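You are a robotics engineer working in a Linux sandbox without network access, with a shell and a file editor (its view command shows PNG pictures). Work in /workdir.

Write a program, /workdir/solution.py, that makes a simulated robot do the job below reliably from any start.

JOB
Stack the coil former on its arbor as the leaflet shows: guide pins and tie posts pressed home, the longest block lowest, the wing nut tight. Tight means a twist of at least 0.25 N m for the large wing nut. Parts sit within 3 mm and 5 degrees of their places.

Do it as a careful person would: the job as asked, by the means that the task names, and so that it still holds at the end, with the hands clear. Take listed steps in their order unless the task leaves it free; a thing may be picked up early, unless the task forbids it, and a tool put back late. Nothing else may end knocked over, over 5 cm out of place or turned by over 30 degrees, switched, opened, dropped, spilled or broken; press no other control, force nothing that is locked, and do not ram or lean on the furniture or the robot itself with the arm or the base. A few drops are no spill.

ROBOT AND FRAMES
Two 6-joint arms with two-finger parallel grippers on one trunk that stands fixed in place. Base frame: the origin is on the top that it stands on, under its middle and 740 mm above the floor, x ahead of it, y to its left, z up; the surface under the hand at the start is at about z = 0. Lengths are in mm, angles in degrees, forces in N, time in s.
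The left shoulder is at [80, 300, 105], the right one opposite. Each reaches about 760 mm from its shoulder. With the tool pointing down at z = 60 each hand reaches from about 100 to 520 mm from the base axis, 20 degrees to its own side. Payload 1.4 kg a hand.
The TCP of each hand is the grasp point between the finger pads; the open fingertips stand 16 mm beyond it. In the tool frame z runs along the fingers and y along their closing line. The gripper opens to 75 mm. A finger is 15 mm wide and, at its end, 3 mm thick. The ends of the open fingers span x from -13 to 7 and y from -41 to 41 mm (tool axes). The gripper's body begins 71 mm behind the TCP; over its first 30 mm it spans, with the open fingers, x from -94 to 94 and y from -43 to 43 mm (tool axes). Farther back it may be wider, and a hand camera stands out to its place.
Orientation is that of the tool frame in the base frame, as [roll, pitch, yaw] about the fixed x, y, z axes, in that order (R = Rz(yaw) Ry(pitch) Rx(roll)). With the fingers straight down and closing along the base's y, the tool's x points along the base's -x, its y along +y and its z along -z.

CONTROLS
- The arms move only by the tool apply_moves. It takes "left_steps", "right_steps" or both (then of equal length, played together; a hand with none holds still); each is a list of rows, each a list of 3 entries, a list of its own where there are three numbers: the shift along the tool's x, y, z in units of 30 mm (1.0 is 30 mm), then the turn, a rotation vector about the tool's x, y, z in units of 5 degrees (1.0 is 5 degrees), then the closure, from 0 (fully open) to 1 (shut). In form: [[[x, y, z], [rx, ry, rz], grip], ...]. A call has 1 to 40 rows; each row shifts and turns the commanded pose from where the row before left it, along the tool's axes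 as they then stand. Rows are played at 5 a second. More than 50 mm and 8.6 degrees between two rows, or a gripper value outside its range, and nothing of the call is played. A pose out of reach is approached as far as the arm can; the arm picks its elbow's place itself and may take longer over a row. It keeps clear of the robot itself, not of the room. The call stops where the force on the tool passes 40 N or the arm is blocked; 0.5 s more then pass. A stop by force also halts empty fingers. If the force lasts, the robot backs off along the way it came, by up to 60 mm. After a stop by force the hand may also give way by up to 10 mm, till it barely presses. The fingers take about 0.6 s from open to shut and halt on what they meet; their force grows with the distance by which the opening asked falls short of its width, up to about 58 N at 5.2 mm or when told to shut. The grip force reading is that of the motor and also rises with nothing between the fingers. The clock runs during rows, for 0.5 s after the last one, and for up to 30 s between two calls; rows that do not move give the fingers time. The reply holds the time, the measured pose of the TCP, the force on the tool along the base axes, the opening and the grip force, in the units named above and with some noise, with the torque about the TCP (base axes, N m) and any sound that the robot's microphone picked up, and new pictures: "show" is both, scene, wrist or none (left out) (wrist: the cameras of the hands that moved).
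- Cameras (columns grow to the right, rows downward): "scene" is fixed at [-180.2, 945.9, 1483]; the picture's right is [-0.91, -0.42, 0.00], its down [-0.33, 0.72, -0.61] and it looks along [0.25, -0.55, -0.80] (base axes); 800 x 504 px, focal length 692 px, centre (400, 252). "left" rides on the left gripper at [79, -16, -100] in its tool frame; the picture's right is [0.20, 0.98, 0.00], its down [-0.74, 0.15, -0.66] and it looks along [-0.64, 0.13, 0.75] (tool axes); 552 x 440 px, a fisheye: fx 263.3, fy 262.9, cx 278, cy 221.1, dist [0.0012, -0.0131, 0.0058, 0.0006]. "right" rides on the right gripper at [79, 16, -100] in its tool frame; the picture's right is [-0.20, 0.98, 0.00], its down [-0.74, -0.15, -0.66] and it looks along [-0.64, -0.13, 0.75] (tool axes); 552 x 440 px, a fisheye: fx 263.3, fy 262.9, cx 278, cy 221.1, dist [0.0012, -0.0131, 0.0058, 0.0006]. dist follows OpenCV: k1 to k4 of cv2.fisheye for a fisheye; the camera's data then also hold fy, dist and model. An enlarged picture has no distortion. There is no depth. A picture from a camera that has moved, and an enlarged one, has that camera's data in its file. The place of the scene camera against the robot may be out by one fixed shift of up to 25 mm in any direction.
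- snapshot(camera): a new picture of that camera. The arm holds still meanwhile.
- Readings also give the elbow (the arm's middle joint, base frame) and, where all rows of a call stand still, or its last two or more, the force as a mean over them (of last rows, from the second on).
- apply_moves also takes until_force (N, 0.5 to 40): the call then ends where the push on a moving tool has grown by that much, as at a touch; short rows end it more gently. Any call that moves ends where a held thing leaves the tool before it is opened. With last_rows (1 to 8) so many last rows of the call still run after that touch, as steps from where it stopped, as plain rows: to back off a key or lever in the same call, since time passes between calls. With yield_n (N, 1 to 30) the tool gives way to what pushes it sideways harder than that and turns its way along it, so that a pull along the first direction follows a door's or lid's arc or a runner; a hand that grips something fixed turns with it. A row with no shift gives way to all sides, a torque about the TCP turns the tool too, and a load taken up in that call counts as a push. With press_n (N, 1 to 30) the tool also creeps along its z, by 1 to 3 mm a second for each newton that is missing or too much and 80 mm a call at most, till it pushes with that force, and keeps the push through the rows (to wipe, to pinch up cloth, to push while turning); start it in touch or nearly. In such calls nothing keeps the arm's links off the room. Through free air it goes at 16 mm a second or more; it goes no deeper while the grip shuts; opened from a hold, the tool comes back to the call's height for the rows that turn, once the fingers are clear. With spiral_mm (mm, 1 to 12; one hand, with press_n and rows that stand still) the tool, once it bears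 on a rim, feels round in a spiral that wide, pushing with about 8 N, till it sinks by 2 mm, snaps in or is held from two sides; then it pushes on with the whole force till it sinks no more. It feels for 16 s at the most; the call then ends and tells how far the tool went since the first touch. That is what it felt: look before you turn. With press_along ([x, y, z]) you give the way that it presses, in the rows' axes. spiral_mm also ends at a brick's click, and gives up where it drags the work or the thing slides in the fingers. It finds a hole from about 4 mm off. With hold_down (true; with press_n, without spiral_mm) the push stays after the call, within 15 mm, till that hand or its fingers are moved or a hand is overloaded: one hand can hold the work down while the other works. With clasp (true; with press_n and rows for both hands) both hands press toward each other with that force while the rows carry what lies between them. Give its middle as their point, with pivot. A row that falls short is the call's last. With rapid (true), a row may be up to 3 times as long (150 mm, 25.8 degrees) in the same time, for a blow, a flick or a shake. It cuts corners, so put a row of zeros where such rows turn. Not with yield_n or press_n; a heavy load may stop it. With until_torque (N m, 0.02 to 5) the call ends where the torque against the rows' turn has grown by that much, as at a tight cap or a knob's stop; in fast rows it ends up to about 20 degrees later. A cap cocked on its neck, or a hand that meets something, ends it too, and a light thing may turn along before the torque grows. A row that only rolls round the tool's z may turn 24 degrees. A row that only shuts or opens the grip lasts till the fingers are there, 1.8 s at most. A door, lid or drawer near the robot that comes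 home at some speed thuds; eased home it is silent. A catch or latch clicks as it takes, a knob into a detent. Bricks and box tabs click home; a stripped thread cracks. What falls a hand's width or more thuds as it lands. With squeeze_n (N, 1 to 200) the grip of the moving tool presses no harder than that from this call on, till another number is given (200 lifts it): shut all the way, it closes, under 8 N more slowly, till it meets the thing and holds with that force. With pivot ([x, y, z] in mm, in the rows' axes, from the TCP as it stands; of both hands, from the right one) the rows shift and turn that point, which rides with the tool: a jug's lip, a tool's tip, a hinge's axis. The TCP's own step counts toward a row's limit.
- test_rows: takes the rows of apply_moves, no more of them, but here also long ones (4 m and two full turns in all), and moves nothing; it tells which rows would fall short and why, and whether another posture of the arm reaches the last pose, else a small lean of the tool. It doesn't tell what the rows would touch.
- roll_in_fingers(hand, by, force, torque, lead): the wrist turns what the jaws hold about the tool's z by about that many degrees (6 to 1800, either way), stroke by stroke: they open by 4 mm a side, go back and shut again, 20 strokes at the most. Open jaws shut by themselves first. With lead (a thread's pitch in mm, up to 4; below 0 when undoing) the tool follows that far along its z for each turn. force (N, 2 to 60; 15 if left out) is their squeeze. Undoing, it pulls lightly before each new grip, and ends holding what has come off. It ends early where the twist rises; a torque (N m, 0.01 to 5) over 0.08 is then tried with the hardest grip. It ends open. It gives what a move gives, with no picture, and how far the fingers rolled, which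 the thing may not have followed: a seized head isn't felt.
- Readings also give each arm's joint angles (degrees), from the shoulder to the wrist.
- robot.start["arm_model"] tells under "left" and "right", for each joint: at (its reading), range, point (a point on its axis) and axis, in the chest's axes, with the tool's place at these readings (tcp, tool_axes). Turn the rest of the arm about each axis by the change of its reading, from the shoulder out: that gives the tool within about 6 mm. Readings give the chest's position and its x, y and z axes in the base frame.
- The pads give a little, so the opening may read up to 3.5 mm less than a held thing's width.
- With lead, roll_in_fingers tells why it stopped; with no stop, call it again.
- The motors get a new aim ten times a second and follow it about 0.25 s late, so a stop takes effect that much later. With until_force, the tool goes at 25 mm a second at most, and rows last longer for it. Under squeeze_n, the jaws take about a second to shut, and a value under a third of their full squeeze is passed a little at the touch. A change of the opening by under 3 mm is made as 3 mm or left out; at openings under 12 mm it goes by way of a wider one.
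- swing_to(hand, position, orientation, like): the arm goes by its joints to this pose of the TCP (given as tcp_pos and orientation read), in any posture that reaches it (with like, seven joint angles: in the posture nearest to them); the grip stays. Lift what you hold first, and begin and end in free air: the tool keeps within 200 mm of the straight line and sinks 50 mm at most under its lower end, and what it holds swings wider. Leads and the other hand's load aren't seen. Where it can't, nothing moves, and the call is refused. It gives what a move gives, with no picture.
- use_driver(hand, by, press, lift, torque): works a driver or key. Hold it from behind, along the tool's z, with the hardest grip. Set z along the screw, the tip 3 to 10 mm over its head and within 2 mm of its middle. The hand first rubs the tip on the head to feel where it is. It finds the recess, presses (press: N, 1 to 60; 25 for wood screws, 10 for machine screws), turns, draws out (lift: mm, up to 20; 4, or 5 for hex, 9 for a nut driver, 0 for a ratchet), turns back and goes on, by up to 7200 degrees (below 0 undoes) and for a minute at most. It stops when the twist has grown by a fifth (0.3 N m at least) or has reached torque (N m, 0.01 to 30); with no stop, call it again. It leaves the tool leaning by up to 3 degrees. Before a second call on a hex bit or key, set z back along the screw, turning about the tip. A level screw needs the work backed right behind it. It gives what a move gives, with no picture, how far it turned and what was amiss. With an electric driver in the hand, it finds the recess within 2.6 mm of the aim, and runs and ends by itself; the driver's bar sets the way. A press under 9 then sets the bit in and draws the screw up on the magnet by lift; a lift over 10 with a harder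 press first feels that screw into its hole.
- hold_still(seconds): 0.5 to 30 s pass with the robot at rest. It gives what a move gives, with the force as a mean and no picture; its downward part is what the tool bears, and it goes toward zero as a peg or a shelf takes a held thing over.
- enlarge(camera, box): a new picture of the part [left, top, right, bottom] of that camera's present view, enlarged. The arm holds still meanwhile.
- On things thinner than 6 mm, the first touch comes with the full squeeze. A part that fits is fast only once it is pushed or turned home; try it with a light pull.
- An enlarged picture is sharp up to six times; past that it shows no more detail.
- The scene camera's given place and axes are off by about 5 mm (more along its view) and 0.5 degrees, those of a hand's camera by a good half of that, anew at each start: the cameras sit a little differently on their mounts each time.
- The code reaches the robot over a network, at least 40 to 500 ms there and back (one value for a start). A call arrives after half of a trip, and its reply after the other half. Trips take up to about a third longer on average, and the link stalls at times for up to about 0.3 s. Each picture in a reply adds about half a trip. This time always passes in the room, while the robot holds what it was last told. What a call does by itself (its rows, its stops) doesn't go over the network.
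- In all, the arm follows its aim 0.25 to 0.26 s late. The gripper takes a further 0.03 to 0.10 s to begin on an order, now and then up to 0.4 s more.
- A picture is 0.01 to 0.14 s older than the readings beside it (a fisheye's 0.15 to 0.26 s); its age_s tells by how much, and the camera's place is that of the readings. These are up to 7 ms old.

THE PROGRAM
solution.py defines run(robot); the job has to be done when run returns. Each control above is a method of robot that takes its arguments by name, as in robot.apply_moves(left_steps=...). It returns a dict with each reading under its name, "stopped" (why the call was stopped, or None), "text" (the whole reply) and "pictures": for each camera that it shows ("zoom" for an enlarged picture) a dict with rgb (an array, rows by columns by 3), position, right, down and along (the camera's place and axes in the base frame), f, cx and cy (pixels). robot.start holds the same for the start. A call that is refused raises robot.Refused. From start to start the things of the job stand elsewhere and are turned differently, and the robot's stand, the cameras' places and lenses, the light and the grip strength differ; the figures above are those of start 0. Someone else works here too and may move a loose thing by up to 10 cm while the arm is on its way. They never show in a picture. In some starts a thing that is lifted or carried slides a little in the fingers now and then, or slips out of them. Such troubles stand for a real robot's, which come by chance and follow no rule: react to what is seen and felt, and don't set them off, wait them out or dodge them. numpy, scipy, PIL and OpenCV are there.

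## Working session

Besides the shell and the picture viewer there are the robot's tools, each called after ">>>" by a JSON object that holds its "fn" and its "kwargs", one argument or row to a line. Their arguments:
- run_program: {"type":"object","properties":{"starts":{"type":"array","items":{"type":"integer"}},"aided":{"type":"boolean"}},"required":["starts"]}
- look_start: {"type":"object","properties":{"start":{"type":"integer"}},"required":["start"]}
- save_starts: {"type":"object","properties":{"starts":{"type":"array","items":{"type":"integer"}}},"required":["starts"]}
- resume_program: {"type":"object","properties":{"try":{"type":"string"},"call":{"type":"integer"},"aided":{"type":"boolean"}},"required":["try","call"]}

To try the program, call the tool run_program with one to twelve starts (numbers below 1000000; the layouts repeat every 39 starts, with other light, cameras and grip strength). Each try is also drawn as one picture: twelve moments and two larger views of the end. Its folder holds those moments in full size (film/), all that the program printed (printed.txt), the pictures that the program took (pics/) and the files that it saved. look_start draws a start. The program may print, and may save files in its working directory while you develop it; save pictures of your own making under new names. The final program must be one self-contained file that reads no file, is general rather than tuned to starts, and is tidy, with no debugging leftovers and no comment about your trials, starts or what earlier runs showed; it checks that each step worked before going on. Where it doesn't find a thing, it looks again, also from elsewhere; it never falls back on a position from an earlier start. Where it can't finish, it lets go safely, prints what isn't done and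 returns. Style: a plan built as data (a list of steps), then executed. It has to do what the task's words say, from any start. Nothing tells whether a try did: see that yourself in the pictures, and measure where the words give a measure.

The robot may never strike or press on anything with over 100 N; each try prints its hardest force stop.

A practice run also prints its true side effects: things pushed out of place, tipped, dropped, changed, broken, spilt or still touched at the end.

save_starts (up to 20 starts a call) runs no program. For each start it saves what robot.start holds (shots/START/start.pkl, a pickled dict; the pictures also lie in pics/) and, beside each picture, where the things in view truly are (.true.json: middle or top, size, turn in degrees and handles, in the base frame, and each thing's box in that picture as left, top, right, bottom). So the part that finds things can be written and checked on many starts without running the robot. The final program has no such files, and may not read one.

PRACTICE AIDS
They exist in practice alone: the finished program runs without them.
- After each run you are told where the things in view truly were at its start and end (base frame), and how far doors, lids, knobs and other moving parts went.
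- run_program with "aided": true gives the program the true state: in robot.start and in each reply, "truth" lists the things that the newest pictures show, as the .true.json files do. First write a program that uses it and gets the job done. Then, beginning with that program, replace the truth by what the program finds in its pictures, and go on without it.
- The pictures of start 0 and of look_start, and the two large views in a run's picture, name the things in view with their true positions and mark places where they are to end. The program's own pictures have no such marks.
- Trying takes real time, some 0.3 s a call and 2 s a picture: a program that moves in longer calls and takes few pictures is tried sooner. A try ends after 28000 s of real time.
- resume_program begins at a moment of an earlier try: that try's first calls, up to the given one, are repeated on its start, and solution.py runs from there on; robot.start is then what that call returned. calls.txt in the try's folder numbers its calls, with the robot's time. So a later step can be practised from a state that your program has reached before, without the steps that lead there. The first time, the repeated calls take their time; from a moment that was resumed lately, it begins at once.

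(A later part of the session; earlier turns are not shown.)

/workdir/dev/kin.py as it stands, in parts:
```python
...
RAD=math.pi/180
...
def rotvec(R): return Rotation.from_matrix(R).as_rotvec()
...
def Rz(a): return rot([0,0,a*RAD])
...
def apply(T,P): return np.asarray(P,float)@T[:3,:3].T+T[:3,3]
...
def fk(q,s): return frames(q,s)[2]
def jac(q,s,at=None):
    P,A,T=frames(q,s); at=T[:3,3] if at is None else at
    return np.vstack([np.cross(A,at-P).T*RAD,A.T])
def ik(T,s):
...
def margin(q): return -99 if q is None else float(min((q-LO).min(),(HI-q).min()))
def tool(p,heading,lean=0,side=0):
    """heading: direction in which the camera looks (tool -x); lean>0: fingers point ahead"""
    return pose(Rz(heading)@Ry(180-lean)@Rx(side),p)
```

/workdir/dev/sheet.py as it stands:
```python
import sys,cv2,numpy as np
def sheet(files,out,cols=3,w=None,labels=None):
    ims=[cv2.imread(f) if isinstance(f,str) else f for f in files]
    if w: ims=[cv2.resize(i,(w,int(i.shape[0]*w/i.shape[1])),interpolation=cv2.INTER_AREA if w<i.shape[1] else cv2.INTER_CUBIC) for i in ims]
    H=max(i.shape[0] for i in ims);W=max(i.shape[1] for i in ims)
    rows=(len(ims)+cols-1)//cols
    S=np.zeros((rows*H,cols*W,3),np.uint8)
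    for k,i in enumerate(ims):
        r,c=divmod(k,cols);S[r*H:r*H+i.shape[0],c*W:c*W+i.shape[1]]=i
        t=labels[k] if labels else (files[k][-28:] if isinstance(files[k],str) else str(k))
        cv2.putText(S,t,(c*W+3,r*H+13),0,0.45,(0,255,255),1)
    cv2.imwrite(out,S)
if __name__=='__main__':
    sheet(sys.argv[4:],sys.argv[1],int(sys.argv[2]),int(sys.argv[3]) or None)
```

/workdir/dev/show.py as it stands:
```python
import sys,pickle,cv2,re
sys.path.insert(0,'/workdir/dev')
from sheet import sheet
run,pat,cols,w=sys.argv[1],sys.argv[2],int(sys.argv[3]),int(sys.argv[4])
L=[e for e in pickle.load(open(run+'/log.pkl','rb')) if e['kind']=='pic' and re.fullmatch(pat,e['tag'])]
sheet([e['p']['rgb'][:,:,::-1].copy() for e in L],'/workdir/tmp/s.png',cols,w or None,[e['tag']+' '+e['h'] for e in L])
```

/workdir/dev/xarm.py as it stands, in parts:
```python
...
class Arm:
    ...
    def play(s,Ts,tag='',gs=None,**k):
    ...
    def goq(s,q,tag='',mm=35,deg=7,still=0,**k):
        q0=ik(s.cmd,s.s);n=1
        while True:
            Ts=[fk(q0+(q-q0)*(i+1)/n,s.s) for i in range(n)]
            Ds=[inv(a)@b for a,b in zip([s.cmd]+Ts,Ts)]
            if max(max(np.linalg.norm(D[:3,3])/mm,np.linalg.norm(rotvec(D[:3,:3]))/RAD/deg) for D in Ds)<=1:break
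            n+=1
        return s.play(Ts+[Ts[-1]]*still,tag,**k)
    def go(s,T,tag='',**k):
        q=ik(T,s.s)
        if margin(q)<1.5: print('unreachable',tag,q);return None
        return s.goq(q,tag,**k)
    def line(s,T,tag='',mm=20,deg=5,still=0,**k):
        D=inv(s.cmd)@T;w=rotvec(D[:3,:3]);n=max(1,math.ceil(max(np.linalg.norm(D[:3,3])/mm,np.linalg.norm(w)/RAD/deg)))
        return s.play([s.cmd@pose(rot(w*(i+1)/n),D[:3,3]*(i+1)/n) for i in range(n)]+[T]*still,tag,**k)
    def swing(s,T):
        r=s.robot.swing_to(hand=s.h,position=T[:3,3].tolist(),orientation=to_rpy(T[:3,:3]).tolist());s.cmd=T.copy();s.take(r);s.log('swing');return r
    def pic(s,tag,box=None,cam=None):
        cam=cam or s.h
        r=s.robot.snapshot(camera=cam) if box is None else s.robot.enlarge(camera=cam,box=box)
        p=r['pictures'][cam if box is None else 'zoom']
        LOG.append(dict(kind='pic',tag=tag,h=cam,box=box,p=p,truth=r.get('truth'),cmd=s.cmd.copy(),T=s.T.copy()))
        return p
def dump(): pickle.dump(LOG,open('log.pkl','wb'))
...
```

```bash
cd /workdir
cat > dev/e3.py <<'E'
def run(robot):
    t0=time.time()
    L,R=Arm(robot,'left'),Arm(robot,'right')
    try:
        L.swing(tool([400,290,200],0,30));R.swing(tool([400,-290,200],0,30))
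        R.g=1
        for p,hd,ln,sd in [((300,-420,0),0,0,0),((300,-420,0),-20,30,0),((280,-380,0),-100,25,0),((330,-520,0),20,25,0)]:
            T=tool(np.array(p)+[0,0,40],hd,ln,sd);R.go(tool(np.array(p)+[0,0,100],hd,ln,sd));R.line(T,still=2)
            T=tool(np.array(p)+[0,0,10],hd,ln,sd);R.line(T,'touch',mm=5,still=2)
            K=np.array([80,80,80,10,10,10.]);q0=ik(R.cmd,-1);J=jac(q0,-1,apply(R.cmd,[0,0,16]))
            for F in (2,5,8,12,16,20,25,12,0):
                tau=J[:3].T@[0,0,-F]/RAD/1000
                q=q0+tau/K/RAD
                if margin(q)<1: continue
                r=R.goq(q,'press',mm=10,deg=3,still=3)
                print(F,'dq',ik(R.cmd,-1)-R.q,'tau',tau,'F',r['right_mean force'],r['right_torque'],'tip',apply(R.T,[0,0,16]),'rot',rotvec(R.T[:3,:3]@T[:3,:3].T)/RAD,r['stopped'])
                if r['stopped']: break
            R.line(tool(np.array(p)+[0,0,100],hd,ln,sd))
            R.swing(tool(np.array(p)+[0,0,110],hd,ln,sd))
        print(time.time()-t0,R.r['t'])
    finally: dump()
E
cat dev/kin.py dev/xarm.py dev/e3.py > solution.py
```

```text
(no output)
```

>>> {"fn": "run_program", "kwargs": {
  "starts": [12]
}}

```text
start 12: the program ran to its end; ended at 97 s after 58 calls; force stops 0; side effects: none; picture: runs/008_start12/film.png
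truly, at the start (base frame, mm): cheek plate middle [261.0, 375.0, 17.0], turned 12.0 degrees; red former block middle [420.0, -423.0, 6.0], turned 166.0 degrees; cheek plate middle [279.0, 289.0, 17.0], turned 12.0 degrees; yellow former block middle [472.0, -293.0, 6.0], turned 81.0 degrees; cheek plate middle [297.0, 203.0, 17.0], turned 12.0 degrees; green former block middle [455.0, -127.0, 6.0], turned 128.0 degrees; cheek plate middle [398.0, 404.0, 17.0], turned 12.0 degrees; blue former block middle [210.0, -171.0, 6.0], turned 130.0 degrees; cheek plate middle [416.0, 318.0, 17.0], turned 12.0 degrees; white former block middle [317.0, -232.0, 6.0], turned 153.0 degrees; cheek plate middle [434.0, 232.0, 17.0], turned 12.0 degrees; guide pin middle [318.0, -155.0, 59.0], turned -67.0 degrees; guide pin middle [364.0, -135.0, 59.0], turned -67.0 degrees; brass tie post middle [329.0, 65.0, 6.0], turned -138.0 degrees; brass tie post middle [219.0, -8.0, 7.0], turned -92.0 degrees; large wing nut middle [468.0, 92.0, 11.0], turned -37.0 degrees
truly, at the end (base frame, mm): cheek plate middle [261.0, 375.0, 17.0], turned 12.0 degrees; red former block middle [420.0, -423.0, 6.0], turned 166.0 degrees; cheek plate middle [279.0, 289.0, 17.0], turned 12.0 degrees; yellow former block middle [472.0, -293.0, 6.0], turned 81.0 degrees; cheek plate middle [297.0, 203.0, 17.0], turned 12.0 degrees; green former block middle [455.0, -127.0, 6.0], turned 128.0 degrees; cheek plate middle [398.0, 404.0, 17.0], turned 12.0 degrees; blue former block middle [210.0, -171.0, 6.0], turned 130.0 degrees; cheek plate middle [416.0, 318.0, 17.0], turned 12.0 degrees; white former block middle [317.0, -232.0, 6.0], turned 153.0 degrees; cheek plate middle [434.0, 232.0,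 17.0], turned 12.0 degrees; guide pin middle [318.0, -155.0, 59.0], turned -67.0 degrees; guide pin middle [364.0, -135.0, 59.0], turned -67.0 degrees; brass tie post middle [329.0, 65.0, 6.0], turned -138.0 degrees; brass tie post middle [219.0, -8.0, 7.0], turned -92.0 degrees; large wing nut middle [468.0, 92.0, 11.0], turned -37.0 degrees
 0.    3.4   3.64  0.05 -0.59 -0.  ] F [-0.54, -0.02, 18.03] [-0.02, -0.02, 0.01] tip [ 278.11 -384.55   -0.19] rot [0.83 0.13 0.18] None
20 dq [ 0.23  3.48  3.78 -0.97 -3.35  0.51] tau [ 0.    4.25  4.55  0.06 -0.74 -0.  ] F [-0.17, 1.14, 22.54] [-0.09, 0.03, -0.01] tip [ 276.96 -384.32   -1.4 ] rot [0.98 0.39 0.25] None
25 dq [ 0.17  3.85  4.33 -0.88 -4.34  0.46] tau [ 0.    5.31  5.68  0.08 -0.92 -0.  ] F [-0.18, -0.57, 24.87] [-0.02, 0.03, -0.01] tip [ 274.7  -383.36   -3.91] rot [1.18 1.   0.26] None
12 dq [ 0.16  2.5   2.57 -1.07 -1.83  0.51] tau [ 0.    2.55  2.73  0.04 -0.44 -0.  ] F [-1.65, 1.18, 17.71] [0.0, 0.01, -0.02] tip [ 278.15 -384.88   -0.08] rot [0.72 0.06 0.32] None
0 dq [ 0.04  0.81  0.69 -1.31  0.31  0.48] tau [0. 0. 0. 0. 0. 0.] F [-1.27, 0.55, 5.81] [0.01, -0.03, 0.03] tip [ 278.69 -385.79    0.96] rot [ 0.3  -0.05  0.4 ] None
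2 dq [-0.18  1.31  1.45 -1.18 -0.28 -0.39] tau [0.   0.66 0.52 0.06 0.06 0.  ] F [-0.08, -0.09, 5.53] [0.04, 0.04, -0.04] tip [ 336.61 -519.06    4.05] rot [-0.56  0.22 -0.31] None
5 dq [-0.14  1.95  2.02 -0.71  0.23 -0.4 ] tau [0.   1.65 1.3  0.16 0.16 0.  ] F [-0.49, -0.07, 10.36] [-0.02, 0.09, 0.01] tip [ 336.08 -519.16    3.64] rot [-0.51  0.35 -0.37] None
8 dq [-0.11  2.76  2.35  0.05  0.74 -0.41] tau [0.   2.64 2.07 0.25 0.26 0.  ] F [-0.89, 0.16, 13.82] [0.02, 0.0, -0.04] tip [ 335.69 -519.18    3.24] rot [-0.6   0.32 -0.41] None
12 dq [-0.14  3.71  3.    0.85  1.37 -0.52] tau [0.   3.96 3.11 0.38 0.39 0.  ] F [-0.27, -0.03, 17.08] [0.02, 0.05, 0.0] tip [ 335.37 -519.1     2.83] rot [-0.63  0.41 -0.51] None
16 dq [-0.17  4.62  3.69  1.56  1.93 -0.51] tau [0.   5.28 4.15 0.5  0.52 0.  ] F [-0.12, 0.15, 18.94] [0.04, 0.02, 0.01] tip [ 334.82 -519.12    2.31] rot [-0.7   0.6  -0.51] None
20 dq [-0.07  5.52  4.17  2.15  2.67 -0.44] tau [0.   6.6  5.19 0.63 0.65 0.  ] F [-0.01, 0.68, 22.36] [0.0, 0.01, -0.03] tip [ 332.74 -518.05    0.78] rot [-0.42  0.91 -0.54] None
25 dq [-0.07  6.11  4.94  3.05  3.53 -0.45] tau [0.   8.26 6.48 0.79 0.81 0.  ] F [0.77, 0.97, 25.87] [0.0, 0.0, -0.01] tip [ 331.09 -516.74   -3.36] rot [ 0.05  1.5  -0.55] None
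12 dq [-0.1   3.8   2.88  0.96  1.33 -0.51] tau [0.   3.96 3.11 0.38 0.39 0.  ] F [-0.7, -0.38, 17.75] [0.0, 0.0, -0.03] tip [ 335.08 -519.33    2.83] rot [-0.72  0.38 -0.55] None
0 dq [-0.19  1.11  0.68 -1.12 -0.57 -0.51] tau [0. 0. 0. 0. 0. 0.] F [-1.38, 0.05, 7.76] [-0.04, 0.01, -0.03] tip [ 336.68 -518.7     4.08] rot [-0.67 -0.03 -0.39] None
79.58255743980408 97.4
```

```bash
cd /workdir; cat runs/008*/printed.txt | sed 's/  */ /g'
```

```text
2 dq [-0.29 1.09 0.68 -0.71 -0.8 -0.39] tau [ 0. 0.5 0.37 -0.08 -0.03 -0. ] F [-0.39, 0.1, 2.83] [0.02, 0.02, -0.04] tip [ 302.57 -421.35 -1.1 ] rot [-0.9 -0.6 -0.1] None
5 dq [-0.25 1.56 1.08 -1.39 -1. -0.45] tau [ 0. 1.24 0.93 -0.2 -0.09 -0. ] F [0.08, -0.04, 4.84] [0.0, 0.03, -0.01] tip [ 302.57 -421.22 -1.4 ] rot [-0.8 -0.6 -0.2] None
8 dq [-0.22 2.05 1.48 -2.09 -1.2 -0.42] tau [ 0. 1.98 1.48 -0.32 -0.14 -0. ] F [-0.21, 0.28, 8.85] [-0.02, 0.01, -0.04] tip [ 302.57 -421.1 -1.6 ] rot [-0.7 -0.6 -0.2] None
12 dq [-0.25 2.74 1.94 -2.92 -1.6 -0.45] tau [ 0. 2.97 2.23 -0.49 -0.21 -0. ] F [-0.25, 0.68, 13.08] [-0.03, 0.0, -0.03] tip [ 302.57 -420.9 -2. ] rot [-0.7 -0.6 -0.2] None
16 dq [-0.27 3.44 2.44 -3.8 -1.99 -0.47] tau [ 0. 3.96 2.97 -0.65 -0.27 -0. ] F [0.56, 0.05, 16.91] [0.02, 0.05, -0.01] tip [ 302.57 -420.8 -2.2 ] rot [-0.7 -0.6 -0.2] None
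20 dq [-0.2 4.08 2.98 -4.71 -2.29 -0.4 ] tau [ 0. 4.96 3.71 -0.81 -0.34 -0. ] F [0.3, 1.35, 21.0] [0.0, 0.02, -0.02] tip [ 302.57 -420.87 -2.5 ] rot [-0.6 -0.6 -0.2] None
25 dq [-0.25 4.91 3.57 -5.84 -2.82 -0.45] tau [ 0. 6.19 4.64 -1.01 -0.43 -0. ] F [0.58, 1.17, 26.6] [0.0, 0.03, 0.01] tip [ 302.24 -420.57 -3. ] rot [-0.6 -0.5 -0.2] None
12 dq [-0.28 2.74 2.02 -3. -1.6 -0.48] tau [ 0. 2.97 2.23 -0.49 -0.21 -0. ] F [-0.76, 0.53, 15.5] [0.03, -0.02, 0.0] tip [ 302.77 -420.8 -1.7 ] rot [-0.7 -0.6 -0.2] None
0 dq [-0.24 0.67 0.47 -0.28 -0.51 -0.44] tau [0. 0. 0. 0. 0. 0.] F [0.11, 1.04, 6.53] [0.0, -0.03, 0.01] tip [ 302.67 -421.32 -1.2 ] rot [-0.8 -0.6 -0.2] None
2 dq [-0.04 1.08 1.77 -1.15 -0.42 0.76] tau [0. 0.51 0.62 0.18 0.01 0. ] F [-2.52, 1.35, 9.67] [0.02, 0.03, 0.0] tip [ 307.13 -424.74 3.12] rot [-0.67 0.45 0.45] None
5 dq [-0.07 1.61 2.36 0.38 -0.34 0.74] tau [0. 1.28 1.54 0.44 0.03 0. ] F [-2.42, 1.4, 11.44] [-0.01, 0.03, 0.04] tip [ 306.71 -424.43 2.6 ] rot [-0.64 0.54 0.45] None
8 dq [-0.02 2.14 2.99 1.86 -0.27 0.7 ] tau [0. 2.05 2.47 0.71 0.05 0. ] F [-2.62, 1.84, 14.13] [-0.01, 0.02, 0.0] tip [ 306.18 -424.54 2.29] rot [-0.6 0.64 0.35] None
12 dq [-0.08 3.09 3.57 4.09 -0.19 0.73] tau [0. 3.07 3.7 1.07 0.08 0. ] F [-1.87, 0.73, 17.78] [0.0, 0.0, 0.01] tip [ 305.6 -424.16 1.9 ] rot [-0.72 0.57 0.4 ] None
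16 dq [-0.05 3.46 4.2 6.15 -0.06 0.72] tau [0. 4.1 4.94 1.42 0.1 0. ] F [-1.18, 0.69, 19.78] [0.02, 0.02, 0.01] tip [ 303.56 -423.3 -1.08] rot [-0.44 1.11 0.36] None
20 dq [-0.11 4.12 4.7 8.05 -0.03 0.7 ] tau [0. 5.12 6.17 1.78 0.13 0. ] F [-1.44, 1.22, 22.06] [-0.03, -0.01, 0.01] tip [ 300.73 -421.85 -3.66] rot [-0.24 1.68 0.36] None
25 dq [ 0.01 4.99 5.81 10.46 0.09 0.65] tau [0. 6.4 7.72 2.22 0.16 0. ] F [-0.34, 1.06, 25.83] [-0.01, -0.04, 0.0] tip [ 299.77 -422.16 -4.09] rot [-0.17 1.87 0.16] None
12 dq [-0.08 3.17 3.19 4.49 -0.18 0.72] tau [0. 3.07 3.7 1.07 0.08 0. ] F [-2.78, 1.47, 17.96] [0.01, 0.01, 0.0] tip [ 305.12 -423.87 0.82] rot [-0.75 0.48 0.4 ] None
0 dq [-0.06 1.17 0.74 -1.44 -0.47 0.61] tau [0. 0. 0. 0. 0. 0.] F [-4.63, 1.95, 9.99] [-0.01, 0.05, 0.05] tip [ 307.46 -424.6 3.1 ] rot [-0.87 -0.12 0.35] None
2 dq [ 0.31 1.08 1.04 -1.27 0.29 0.54] tau [ 0. 0.42 0.45 0.01 -0.07 -0. ] F [-0.47, 0.34, 5.47] [0.0, 0.06, 0.01] tip [ 278.68 -385.59 0.72] rot [ 0.69 -0.12 0.2 ] None
5 dq [ 0.29 1.47 1.54 -1.27 -0.35 0.48] tau [ 0. 1.06 1.14 0.02 -0.18 -0. ] F [-0.15, 0.14, 7.26] [0.04, 0.0, -0.01] tip [ 278.45 -385.48 0.52] rot [ 0.71 -0.03 0.16] None
8 dq [ 0.32 1.94 1.98 -1.17 -0.89 0.51] tau [ 0. 1.7 1.82 0.03 -0.29 -0. ] F [-0.32, 1.11, 11.31] [0.01, 0.04, 0.0] tip [ 278.36 -385.26 0.31] rot [ 0.8 -0.05 0.16] None
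12 dq [ 0.27 2.49 2.61 -1.06 -1.73 0.63] tau [ 0. 2.55 2.73 0.04 -0.44 -0. ] F [-0.67, 0.65, 15.1] [0.02, 0.06, -0.02] tip [ 278.25 -385.06 0.01] rot [0.82 0.04 0.32] None
16 dq [ 0.15 2.99 3.31 -1.13 -2.59 0.34] tau [ 0. 3.4 3.64 0.05 -0.59 -0. ] F [-0.54, -0.02, 18.03] [-0.02, -0.02, 0.01] tip [ 278.11 -384.55 -0.19] rot [0.83 0.13 0.18] None
20 dq [ 0.23 3.48 3.78 -0.97 -3.35 0.51] tau [ 0. 4.25 4.55 0.06 -0.74 -0. ] F [-0.17, 1.14, 22.54] [-0.09, 0.03, -0.01] tip [ 276.96 -384.32 -1.4 ] rot [0.98 0.39 0.25] None
25 dq [ 0.17 3.85 4.33 -0.88 -4.34 0.46] tau [ 0. 5.31 5.68 0.08 -0.92 -0. ] F [-0.18, -0.57, 24.87] [-0.02, 0.03, -0.01] tip [ 274.7 -383.36 -3.91] rot [1.18 1. 0.26] None
12 dq [ 0.16 2.5 2.57 -1.07 -1.83 0.51] tau [ 0. 2.55 2.73 0.04 -0.44 -0. ] F [-1.65, 1.18, 17.71] [0.0, 0.01, -0.02] tip [ 278.15 -384.88 -0.08] rot [0.72 0.06 0.32] None
0 dq [ 0.04 0.81 0.69 -1.31 0.31 0.48] tau [0. 0. 0. 0. 0. 0.] F [-1.27, 0.55, 5.81] [0.01, -0.03, 0.03] tip [ 278.69 -385.79 0.96] rot [ 0.3 -0.05 0.4 ] None
2 dq [-0.18 1.31 1.45 -1.18 -0.28 -0.39] tau [0. 0.66 0.52 0.06 0.06 0. ] F [-0.08, -0.09, 5.53] [0.04, 0.04, -0.04] tip [ 336.61 -519.06 4.05] rot [-0.56 0.22 -0.31] None
5 dq [-0.14 1.95 2.02 -0.71 0.23 -0.4 ] tau [0. 1.65 1.3 0.16 0.16 0. ] F [-0.49, -0.07, 10.36] [-0.02, 0.09, 0.01] tip [ 336.08 -519.16 3.64] rot [-0.51 0.35 -0.37] None
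8 dq [-0.11 2.76 2.35 0.05 0.74 -0.41] tau [0. 2.64 2.07 0.25 0.26 0. ] F [-0.89, 0.16, 13.82] [0.02, 0.0, -0.04] tip [ 335.69 -519.18 3.24] rot [-0.6 0.32 -0.41] None
12 dq [-0.14 3.71 3. 0.85 1.37 -0.52] tau [0. 3.96 3.11 0.38 0.39 0. ] F [-0.27, -0.03, 17.08] [0.02, 0.05, 0.0] tip [ 335.37 -519.1 2.83] rot [-0.63 0.41 -0.51] None
16 dq [-0.17 4.62 3.69 1.56 1.93 -0.51] tau [0. 5.28 4.15 0.5 0.52 0. ] F [-0.12, 0.15, 18.94] [0.04, 0.02, 0.01] tip [ 334.82 -519.12 2.31] rot [-0.7 0.6 -0.51] None
20 dq [-0.07 5.52 4.17 2.15 2.67 -0.44] tau [0. 6.6 5.19 0.63 0.65 0. ] F [-0.01, 0.68, 22.36] [0.0, 0.01, -0.03] tip [ 332.74 -518.05 0.78] rot [-0.42 0.91 -0.54] None
25 dq [-0.07 6.11 4.94 3.05 3.53 -0.45] tau [0. 8.26 6.48 0.79 0.81 0. ] F [0.77, 0.97, 25.87] [0.0, 0.0, -0.01] tip [ 331.09 -516.74 -3.36] rot [ 0.05 1.5 -0.55] None
12 dq [-0.1 3.8 2.88 0.96 1.33 -0.51] tau [0. 3.96 3.11 0.38 0.39 0. ] F [-0.7, -0.38, 17.75] [0.0, 0.0, -0.03] tip [ 335.08 -519.33 2.83] rot [-0.72 0.38 -0.55] None
0 dq [-0.19 1.11 0.68 -1.12 -0.57 -0.51] tau [0. 0. 0. 0. 0. 0.] F [-1.38, 0.05, 7.76] [-0.04, 0.01, -0.03] tip [ 336.68 -518.7 4.08] rot [-0.67 -0.03 -0.39] None
79.58255743980408 97.4
```

```bash
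cd /workdir
cat > dev/e4.py <<'E'
def run(robot):
    t0=time.time()
    L,R=Arm(robot,'left'),Arm(robot,'right')
    rng=np.random.default_rng(1)
    try:
        L.swing(tool([400,290,200],0,30));R.swing(tool([400,-290,200],0,30))
        d=np.array([.35,1.0,.8,.65,.6,.5])
        for mode,n in (('A',3),('B',6),('C',2)):
          for trial in range(2):
            T=tool([380+rng.uniform(-20,20),-300+rng.uniform(-60,60),190],rng.uniform(-50,50),28);q=ik(T,-1)
            ex=np.array([1.5,-1.5,-2,3,2,2.]);e=-d*np.sign(ex)
            out=[]
            for it in range(5):
                qs=[q+ex+d*np.sign(ex)]*2+[q+ex*(1-(i+1)/n)+e for i in range(n)]+[q+e]*1
                if it==0: R.goq(qs[0])
                R.play([fk(x,-1) for x in qs]);err=q-R.q
                out.append((R.T-T)[:3,3]);e=e+err*(1 if it==0 else .5)
                if trial==0: print(mode,err,(R.T-T)[:3,3])
            print(mode,'e',e,'xy',np.linalg.norm(np.array(out)[:,:2],axis=1))
        print(time.time()-t0,R.r['t'])
        for a in (L,R):
            s=a.s
            for j1,r,z,hd,ln in [(-55,260,200,0,8),(0,260,200,0,8),(50,260,205,0,10),(95,250,205,0,10),(30,430,230,0,28),(-25,430,200,0,25)]:
                ang=-s*j1;p=np.array([60,300*s,0])+Rz(ang)@[r,0,z]
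                if a.go(tool(p,ang-s*hd,ln),still=2) is not None: a.pic('sv')
            a.go(tool([300,400*s,200],20*s,15))
    finally: dump()
E
cat dev/kin.py dev/xarm.py dev/e4.py > solution.py
```

```text
(no output)
```

>>> {"fn": "run_program", "kwargs": {
  "starts": [3,24]
}}

```text
start 3: the program ran to its end; ended at 115 s after 64 calls; force stops 0; side effects: none; picture: runs/009_start3/film.png
truly, at the start (base frame, mm): cheek plate middle [245.0, 207.0, 17.0], turned 13.0 degrees; red former block middle [448.0, -602.0, 6.0], turned 96.0 degrees; cheek plate middle [265.0, 122.0, 17.0], turned 13.0 degrees; yellow former block middle [488.0, -194.0, 6.0], turned -28.0 degrees; cheek plate middle [285.0, 36.0, 17.0], turned 13.0 degrees; green former block middle [599.0, -527.0, 6.0], turned 117.0 degrees; cheek plate middle [381.0, 239.0, 17.0], turned 13.0 degrees; blue former block middle [334.0, -429.0, 6.0], turned -142.0 degrees; cheek plate middle [401.0, 154.0, 17.0], turned 13.0 degrees; white former block middle [293.0, -288.0, 6.0], turned -121.0 degrees; cheek plate middle [421.0, 69.0, 17.0], turned 13.0 degrees; guide pin middle [445.0, -298.0, 59.0], turned -91.0 degrees; guide pin middle [495.0, -299.0, 59.0], turned -91.0 degrees; brass tie post middle [235.0, -48.0, 7.0], turned 168.0 degrees; brass tie post middle [509.0, -360.0, 7.0], turned -160.0 degrees; large wing nut middle [209.0, -366.0, 11.0], turned -91.0 degrees
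truly, at the end (base frame, mm): cheek plate middle [245.0, 207.0, 17.0], turned 13.0 degrees; red former block middle [448.0, -602.0, 6.0], turned 96.0 degrees; cheek plate middle [265.0, 122.0, 17.0], turned 13.0 degrees; yellow former block middle [488.0, -194.0, 6.0], turned -28.0 degrees; cheek plate middle [285.0, 36.0, 17.0], turned 13.0 degrees; green former block middle [599.0, -527.0, 6.0], turned 117.0 degrees; cheek plate middle [381.0, 239.0, 17.0], turned 13.0 degrees; blue former block middle [334.0, -429.0, 6.0], turned -142.0 degrees; cheek plate middle [401.0, 154.0, 17.0], turned 13.0 degrees; white former block middle [293.0, -288.0, 6.0], turned -121.0 degrees; cheek plate middle [421.0, 69.0, 17.0], turned 13.0 degrees; guide pin middle [445.0, -298.0, 59.0], turned -91.0 degrees; guide pin middle [495.0, -299.0, 59.0], turned -91.0 degrees; brass tie post middle [235.0, -48.0, 7.0], turned 168.0 degrees; brass tie post middle [509.0, -360.0, 7.0], turned -160.0 degrees; large wing nut middle [209.0, -366.0, 11.0], turned -91.0 degrees
A [-0.26 -0.52  0.25 -0.27 -0.32 -0.34] [ 0.53  0.84 -1.5 ]
A [ 0.16  0.38 -0.77  0.4   0.29  0.23] [-1.37 -0.56 -1.7 ]
A [ 0.15  0.2  -0.21  0.18  0.29  0.27] [-0.37 -0.26  0.  ]
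A [ 0.42 -0.08  0.13  0.03  0.34  0.39] [ 0.63 -1.46  0.1 ]
A [-0.1   0.07  0.08 -0.08 -0.21 -0.34] [0.03 0.14 0.8 ]
A e [-0.29  0.77  0.67 -0.65 -0.57 -0.58] xy [1.   1.48 0.45 1.58 0.15]
A e [-0.36  0.72  0.75 -0.82 -0.59 -0.66] xy [0.85 0.56 0.95 1.27 0.56]
B [ 0.04 -0.52  0.26 -0.27  0.17  0.1 ] [ 0.49  0.2  -1.7 ]
B [ 0.03  0.24 -0.5   0.38 -0.15 -0.12] [-0.41 -0.5  -1.  ]
B [-0.18  0.22 -0.15  0.07 -0.3  -0.22] [-0.51  0.4   0.4 ]
B [ 0.02  0.3  -0.39  0.18  0.09  0.13] [-0.91  0.1  -0.3 ]
B [-0.04 -0.09  0.09  0.03 -0.19 -0.18] [ 0.49 -0.2   0.  ]
B e [-0.4   0.82  0.58 -0.59 -0.7  -0.59] xy [0.53 0.65 0.64 0.91 0.53]
B e [-0.4   0.87  0.41 -0.48 -0.56 -0.54] xy [0.77 0.86 0.74 0.62 0.27]
C [-0.   -0.36 -0.39  0.05 -0.02 -0.  ] [-0.49 -0.11 -3.9 ]
C [ 0.15  0.33 -0.2  -0.03  0.19  0.05] [-1.19 -0.51  0.5 ]
C [-0.09  0.11  0.12 -0.09  0.05 -0.15] [-0.19  0.69  1.1 ]
C [ 0.2  -0.34  0.4  -0.3  -0.02  0.1 ] [ 0.61 -1.11  0.1 ]
C [-0.03  0.16 -0.07 -0.24 -0.07 -0.08] [-1.39 -0.21  0.2 ]
C e [-0.24  0.77  0.53 -0.93 -0.54 -0.54] xy [0.5  1.29 0.71 1.27 1.41]
C e [-0.58  0.58  0.55 -0.79 -0.75 -0.75] xy [1.26 0.88 0.79 0.77 0.63]
55.434696674346924 71.3

start 24: the program ran to its end; ended at 107 s after 64 calls; force stops 0; side effects: none; picture: runs/009_start24/film.png
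truly, at the start (base frame, mm): cheek plate middle [306.0, 558.0, 17.0], turned 4.0 degrees; red former block middle [518.0, -144.0, 6.0], turned 73.0 degrees; cheek plate middle [313.0, 471.0, 17.0], turned 4.0 degrees; yellow former block middle [421.0, -283.0, 6.0], turned 163.0 degrees; cheek plate middle [320.0, 384.0, 17.0], turned 4.0 degrees; green former block middle [131.0, 51.0, 6.0], turned 27.0 degrees; cheek plate middle [445.0, 569.0, 17.0], turned 4.0 degrees; blue former block middle [212.0, -70.0, 6.0], turned -19.0 degrees; cheek plate middle [452.0, 482.0, 17.0], turned 4.0 degrees; white former block middle [389.0, -185.0, 6.0], turned -169.0 degrees; cheek plate middle [459.0, 394.0, 17.0], turned 4.0 degrees; guide pin middle [399.0, -28.0, 59.0], turned -103.0 degrees; guide pin middle [448.0, -39.0, 59.0], turned -103.0 degrees; brass tie post middle [335.0, 159.0, 7.0], turned 123.0 degrees; brass tie post middle [141.0, 385.0, 7.0], turned 15.0 degrees; large wing nut middle [295.0, -85.0, 11.0], turned -76.0 degrees
truly, at the end (base frame, mm): cheek plate middle [306.0, 558.0, 17.0], turned 4.0 degrees; red former block middle [518.0, -144.0, 6.0], turned 73.0 degrees; cheek plate middle [313.0, 471.0, 17.0], turned 4.0 degrees; yellow former block middle [421.0, -283.0, 6.0], turned 163.0 degrees; cheek plate middle [320.0, 384.0, 17.0], turned 4.0 degrees; green former block middle [131.0, 51.0, 6.0], turned 27.0 degrees; cheek plate middle [445.0, 569.0, 17.0], turned 4.0 degrees; blue former block middle [212.0, -70.0, 6.0], turned -19.0 degrees; cheek plate middle [452.0, 482.0, 17.0], turned 4.0 degrees; white former block middle [389.0, -185.0, 6.0], turned -169.0 degrees; cheek plate middle [459.0, 394.0, 17.0], turned 4.0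 degrees; guide pin middle [399.0, -28.0, 59.0], turned -103.0 degrees; guide pin middle [448.0, -39.0, 59.0], turned -103.0 degrees; brass tie post middle [141.0, 385.0, 7.0], turned 15.0 degrees; ribbed plate rest middle [382.0, 476.0, 7.0], turned -86.0 degrees; former arbor middle [385.0, 165.0, 86.0], turned -90.0 degrees
A [ 0.05 -0.31 -0.07 -0.03 -0.09 -0.03] [ 0.23 -0.46 -2.  ]
A [-0.02 -0.   -0.    0.07  0.06 -0.01] [0.23 0.34 0.  ]
A [-0.06  0.22 -0.16 -0.13 -0.06 -0.18] [-1.27 -0.06  0.3 ]
A [ 0.1  -0.37  0.21 -0.2  -0.04  0.12] [ 0.43 -0.66 -1.  ]
A [ 0.08 -0.04  0.32 -0.25  0.02  0.07] [ 0.03 -0.46  1.2 ]
A e [-0.25  0.6   0.92 -0.94 -0.69 -0.53] xy [0.51 0.41 1.27 0.78 0.46]
A e [-0.24  0.85  0.33 -0.65 -0.77 -0.55] xy [1.05 1.93 0.45 0.86 1.07]
B [ 0.06 -0.2   0.01 -0.3  -0.2  -0.23] [-0.91 -0.7  -1.4 ]
B [ 0.1  -0.26  0.34 -0.28  0.04  0.14] [ 0.29 -0.6   0.1 ]
B [ 0.11 -0.18  0.05  0.02  0.11  0.06] [ 0.49 -0.4  -0.7 ]
B [-0.32  0.07 -0.24  0.31 -0.27 -0.17] [ 0.39  1.2  -0.6 ]
B [ 0.03  0.24 -0.31  0.17 -0.02  0.32] [-0.61 -0.4  -0.2 ]
B e [-0.33  0.73  0.73 -0.84 -0.86 -0.56] xy [1.15 0.67 0.64 1.26 0.73]
B e [-0.29  0.41  0.92 -1.09 -0.84 -0.55] xy [0.91 0.77 0.37 0.8  0.9 ]
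C [ 0.   -0.38 -0.13 -0.28 -0.19 -0.02] [-0.89 -0.71 -2.9 ]
C [-0.09 -0.39  0.18  0.09  0.   -0.3 ] [ 1.51  0.99 -0.9 ]
C [ 0.03 -0.17  0.12 -0.06  0.01 -0.1 ] [ 0.41 -0.01 -0.3 ]
C [ 0.04 -0.09  0.48 -0.5   0.01 -0.09] [-0.39 -0.21  1.6 ]
C [-0.09  0.09 -0.24  0.27 -0.23  0.11] [ 0.21 -0.21 -0.5 ]
C e [-0.4   0.34  0.94 -1.03 -0.9  -0.71] xy [1.14 1.81 0.41 0.44 0.3 ]
C e [-0.39  0.41  0.89 -1.06 -0.83 -0.62] xy [1.36 2.18 1.26 0.49 0.09]
52.13672399520874 67.4
```

```bash
cd /workdir; cat runs/009*3/printed.txt | sed 's/  */ /g'; grep xy runs/009*24/printed.txt;  python3 dev/show.py runs/009_start3 'sv' 4 400
```

```text
A [-0.26 -0.52 0.25 -0.27 -0.32 -0.34] [ 0.53 0.84 -1.5 ]
A [ 0.16 0.38 -0.77 0.4 0.29 0.23] [-1.37 -0.56 -1.7 ]
A [ 0.15 0.2 -0.21 0.18 0.29 0.27] [-0.37 -0.26 0. ]
A [ 0.42 -0.08 0.13 0.03 0.34 0.39] [ 0.63 -1.46 0.1 ]
A [-0.1 0.07 0.08 -0.08 -0.21 -0.34] [0.03 0.14 0.8 ]
A e [-0.29 0.77 0.67 -0.65 -0.57 -0.58] xy [1. 1.48 0.45 1.58 0.15]
A e [-0.36 0.72 0.75 -0.82 -0.59 -0.66] xy [0.85 0.56 0.95 1.27 0.56]
B [ 0.04 -0.52 0.26 -0.27 0.17 0.1 ] [ 0.49 0.2 -1.7 ]
B [ 0.03 0.24 -0.5 0.38 -0.15 -0.12] [-0.41 -0.5 -1. ]
B [-0.18 0.22 -0.15 0.07 -0.3 -0.22] [-0.51 0.4 0.4 ]
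B [ 0.02 0.3 -0.39 0.18 0.09 0.13] [-0.91 0.1 -0.3 ]
B [-0.04 -0.09 0.09 0.03 -0.19 -0.18] [ 0.49 -0.2 0. ]
B e [-0.4 0.82 0.58 -0.59 -0.7 -0.59] xy [0.53 0.65 0.64 0.91 0.53]
B e [-0.4 0.87 0.41 -0.48 -0.56 -0.54] xy [0.77 0.86 0.74 0.62 0.27]
C [-0. -0.36 -0.39 0.05 -0.02 -0. ] [-0.49 -0.11 -3.9 ]
C [ 0.15 0.33 -0.2 -0.03 0.19 0.05] [-1.19 -0.51 0.5 ]
C [-0.09 0.11 0.12 -0.09 0.05 -0.15] [-0.19 0.69 1.1 ]
C [ 0.2 -0.34 0.4 -0.3 -0.02 0.1 ] [ 0.61 -1.11 0.1 ]
C [-0.03 0.16 -0.07 -0.24 -0.07 -0.08] [-1.39 -0.21 0.2 ]
C e [-0.24 0.77 0.53 -0.93 -0.54 -0.54] xy [0.5 1.29 0.71 1.27 1.41]
C e [-0.58 0.58 0.55 -0.79 -0.75 -0.75] xy [1.26 0.88 0.79 0.77 0.63]
55.434696674346924 71.3
A e [-0.25  0.6   0.92 -0.94 -0.69 -0.53] xy [0.51 0.41 1.27 0.78 0.46]
A e [-0.24  0.85  0.33 -0.65 -0.77 -0.55] xy [1.05 1.93 0.45 0.86 1.07]
B e [-0.33  0.73  0.73 -0.84 -0.86 -0.56] xy [1.15 0.67 0.64 1.26 0.73]
B e [-0.29  0.41  0.92 -1.09 -0.84 -0.55] xy [0.91 0.77 0.37 0.8  0.9 ]
C e [-0.4   0.34  0.94 -1.03 -0.9  -0.71] xy [1.14 1.81 0.41 0.44 0.3 ]
C e [-0.39  0.41  0.89 -1.06 -0.83 -0.62] xy [1.36 2.18 1.26 0.49 0.09]
```

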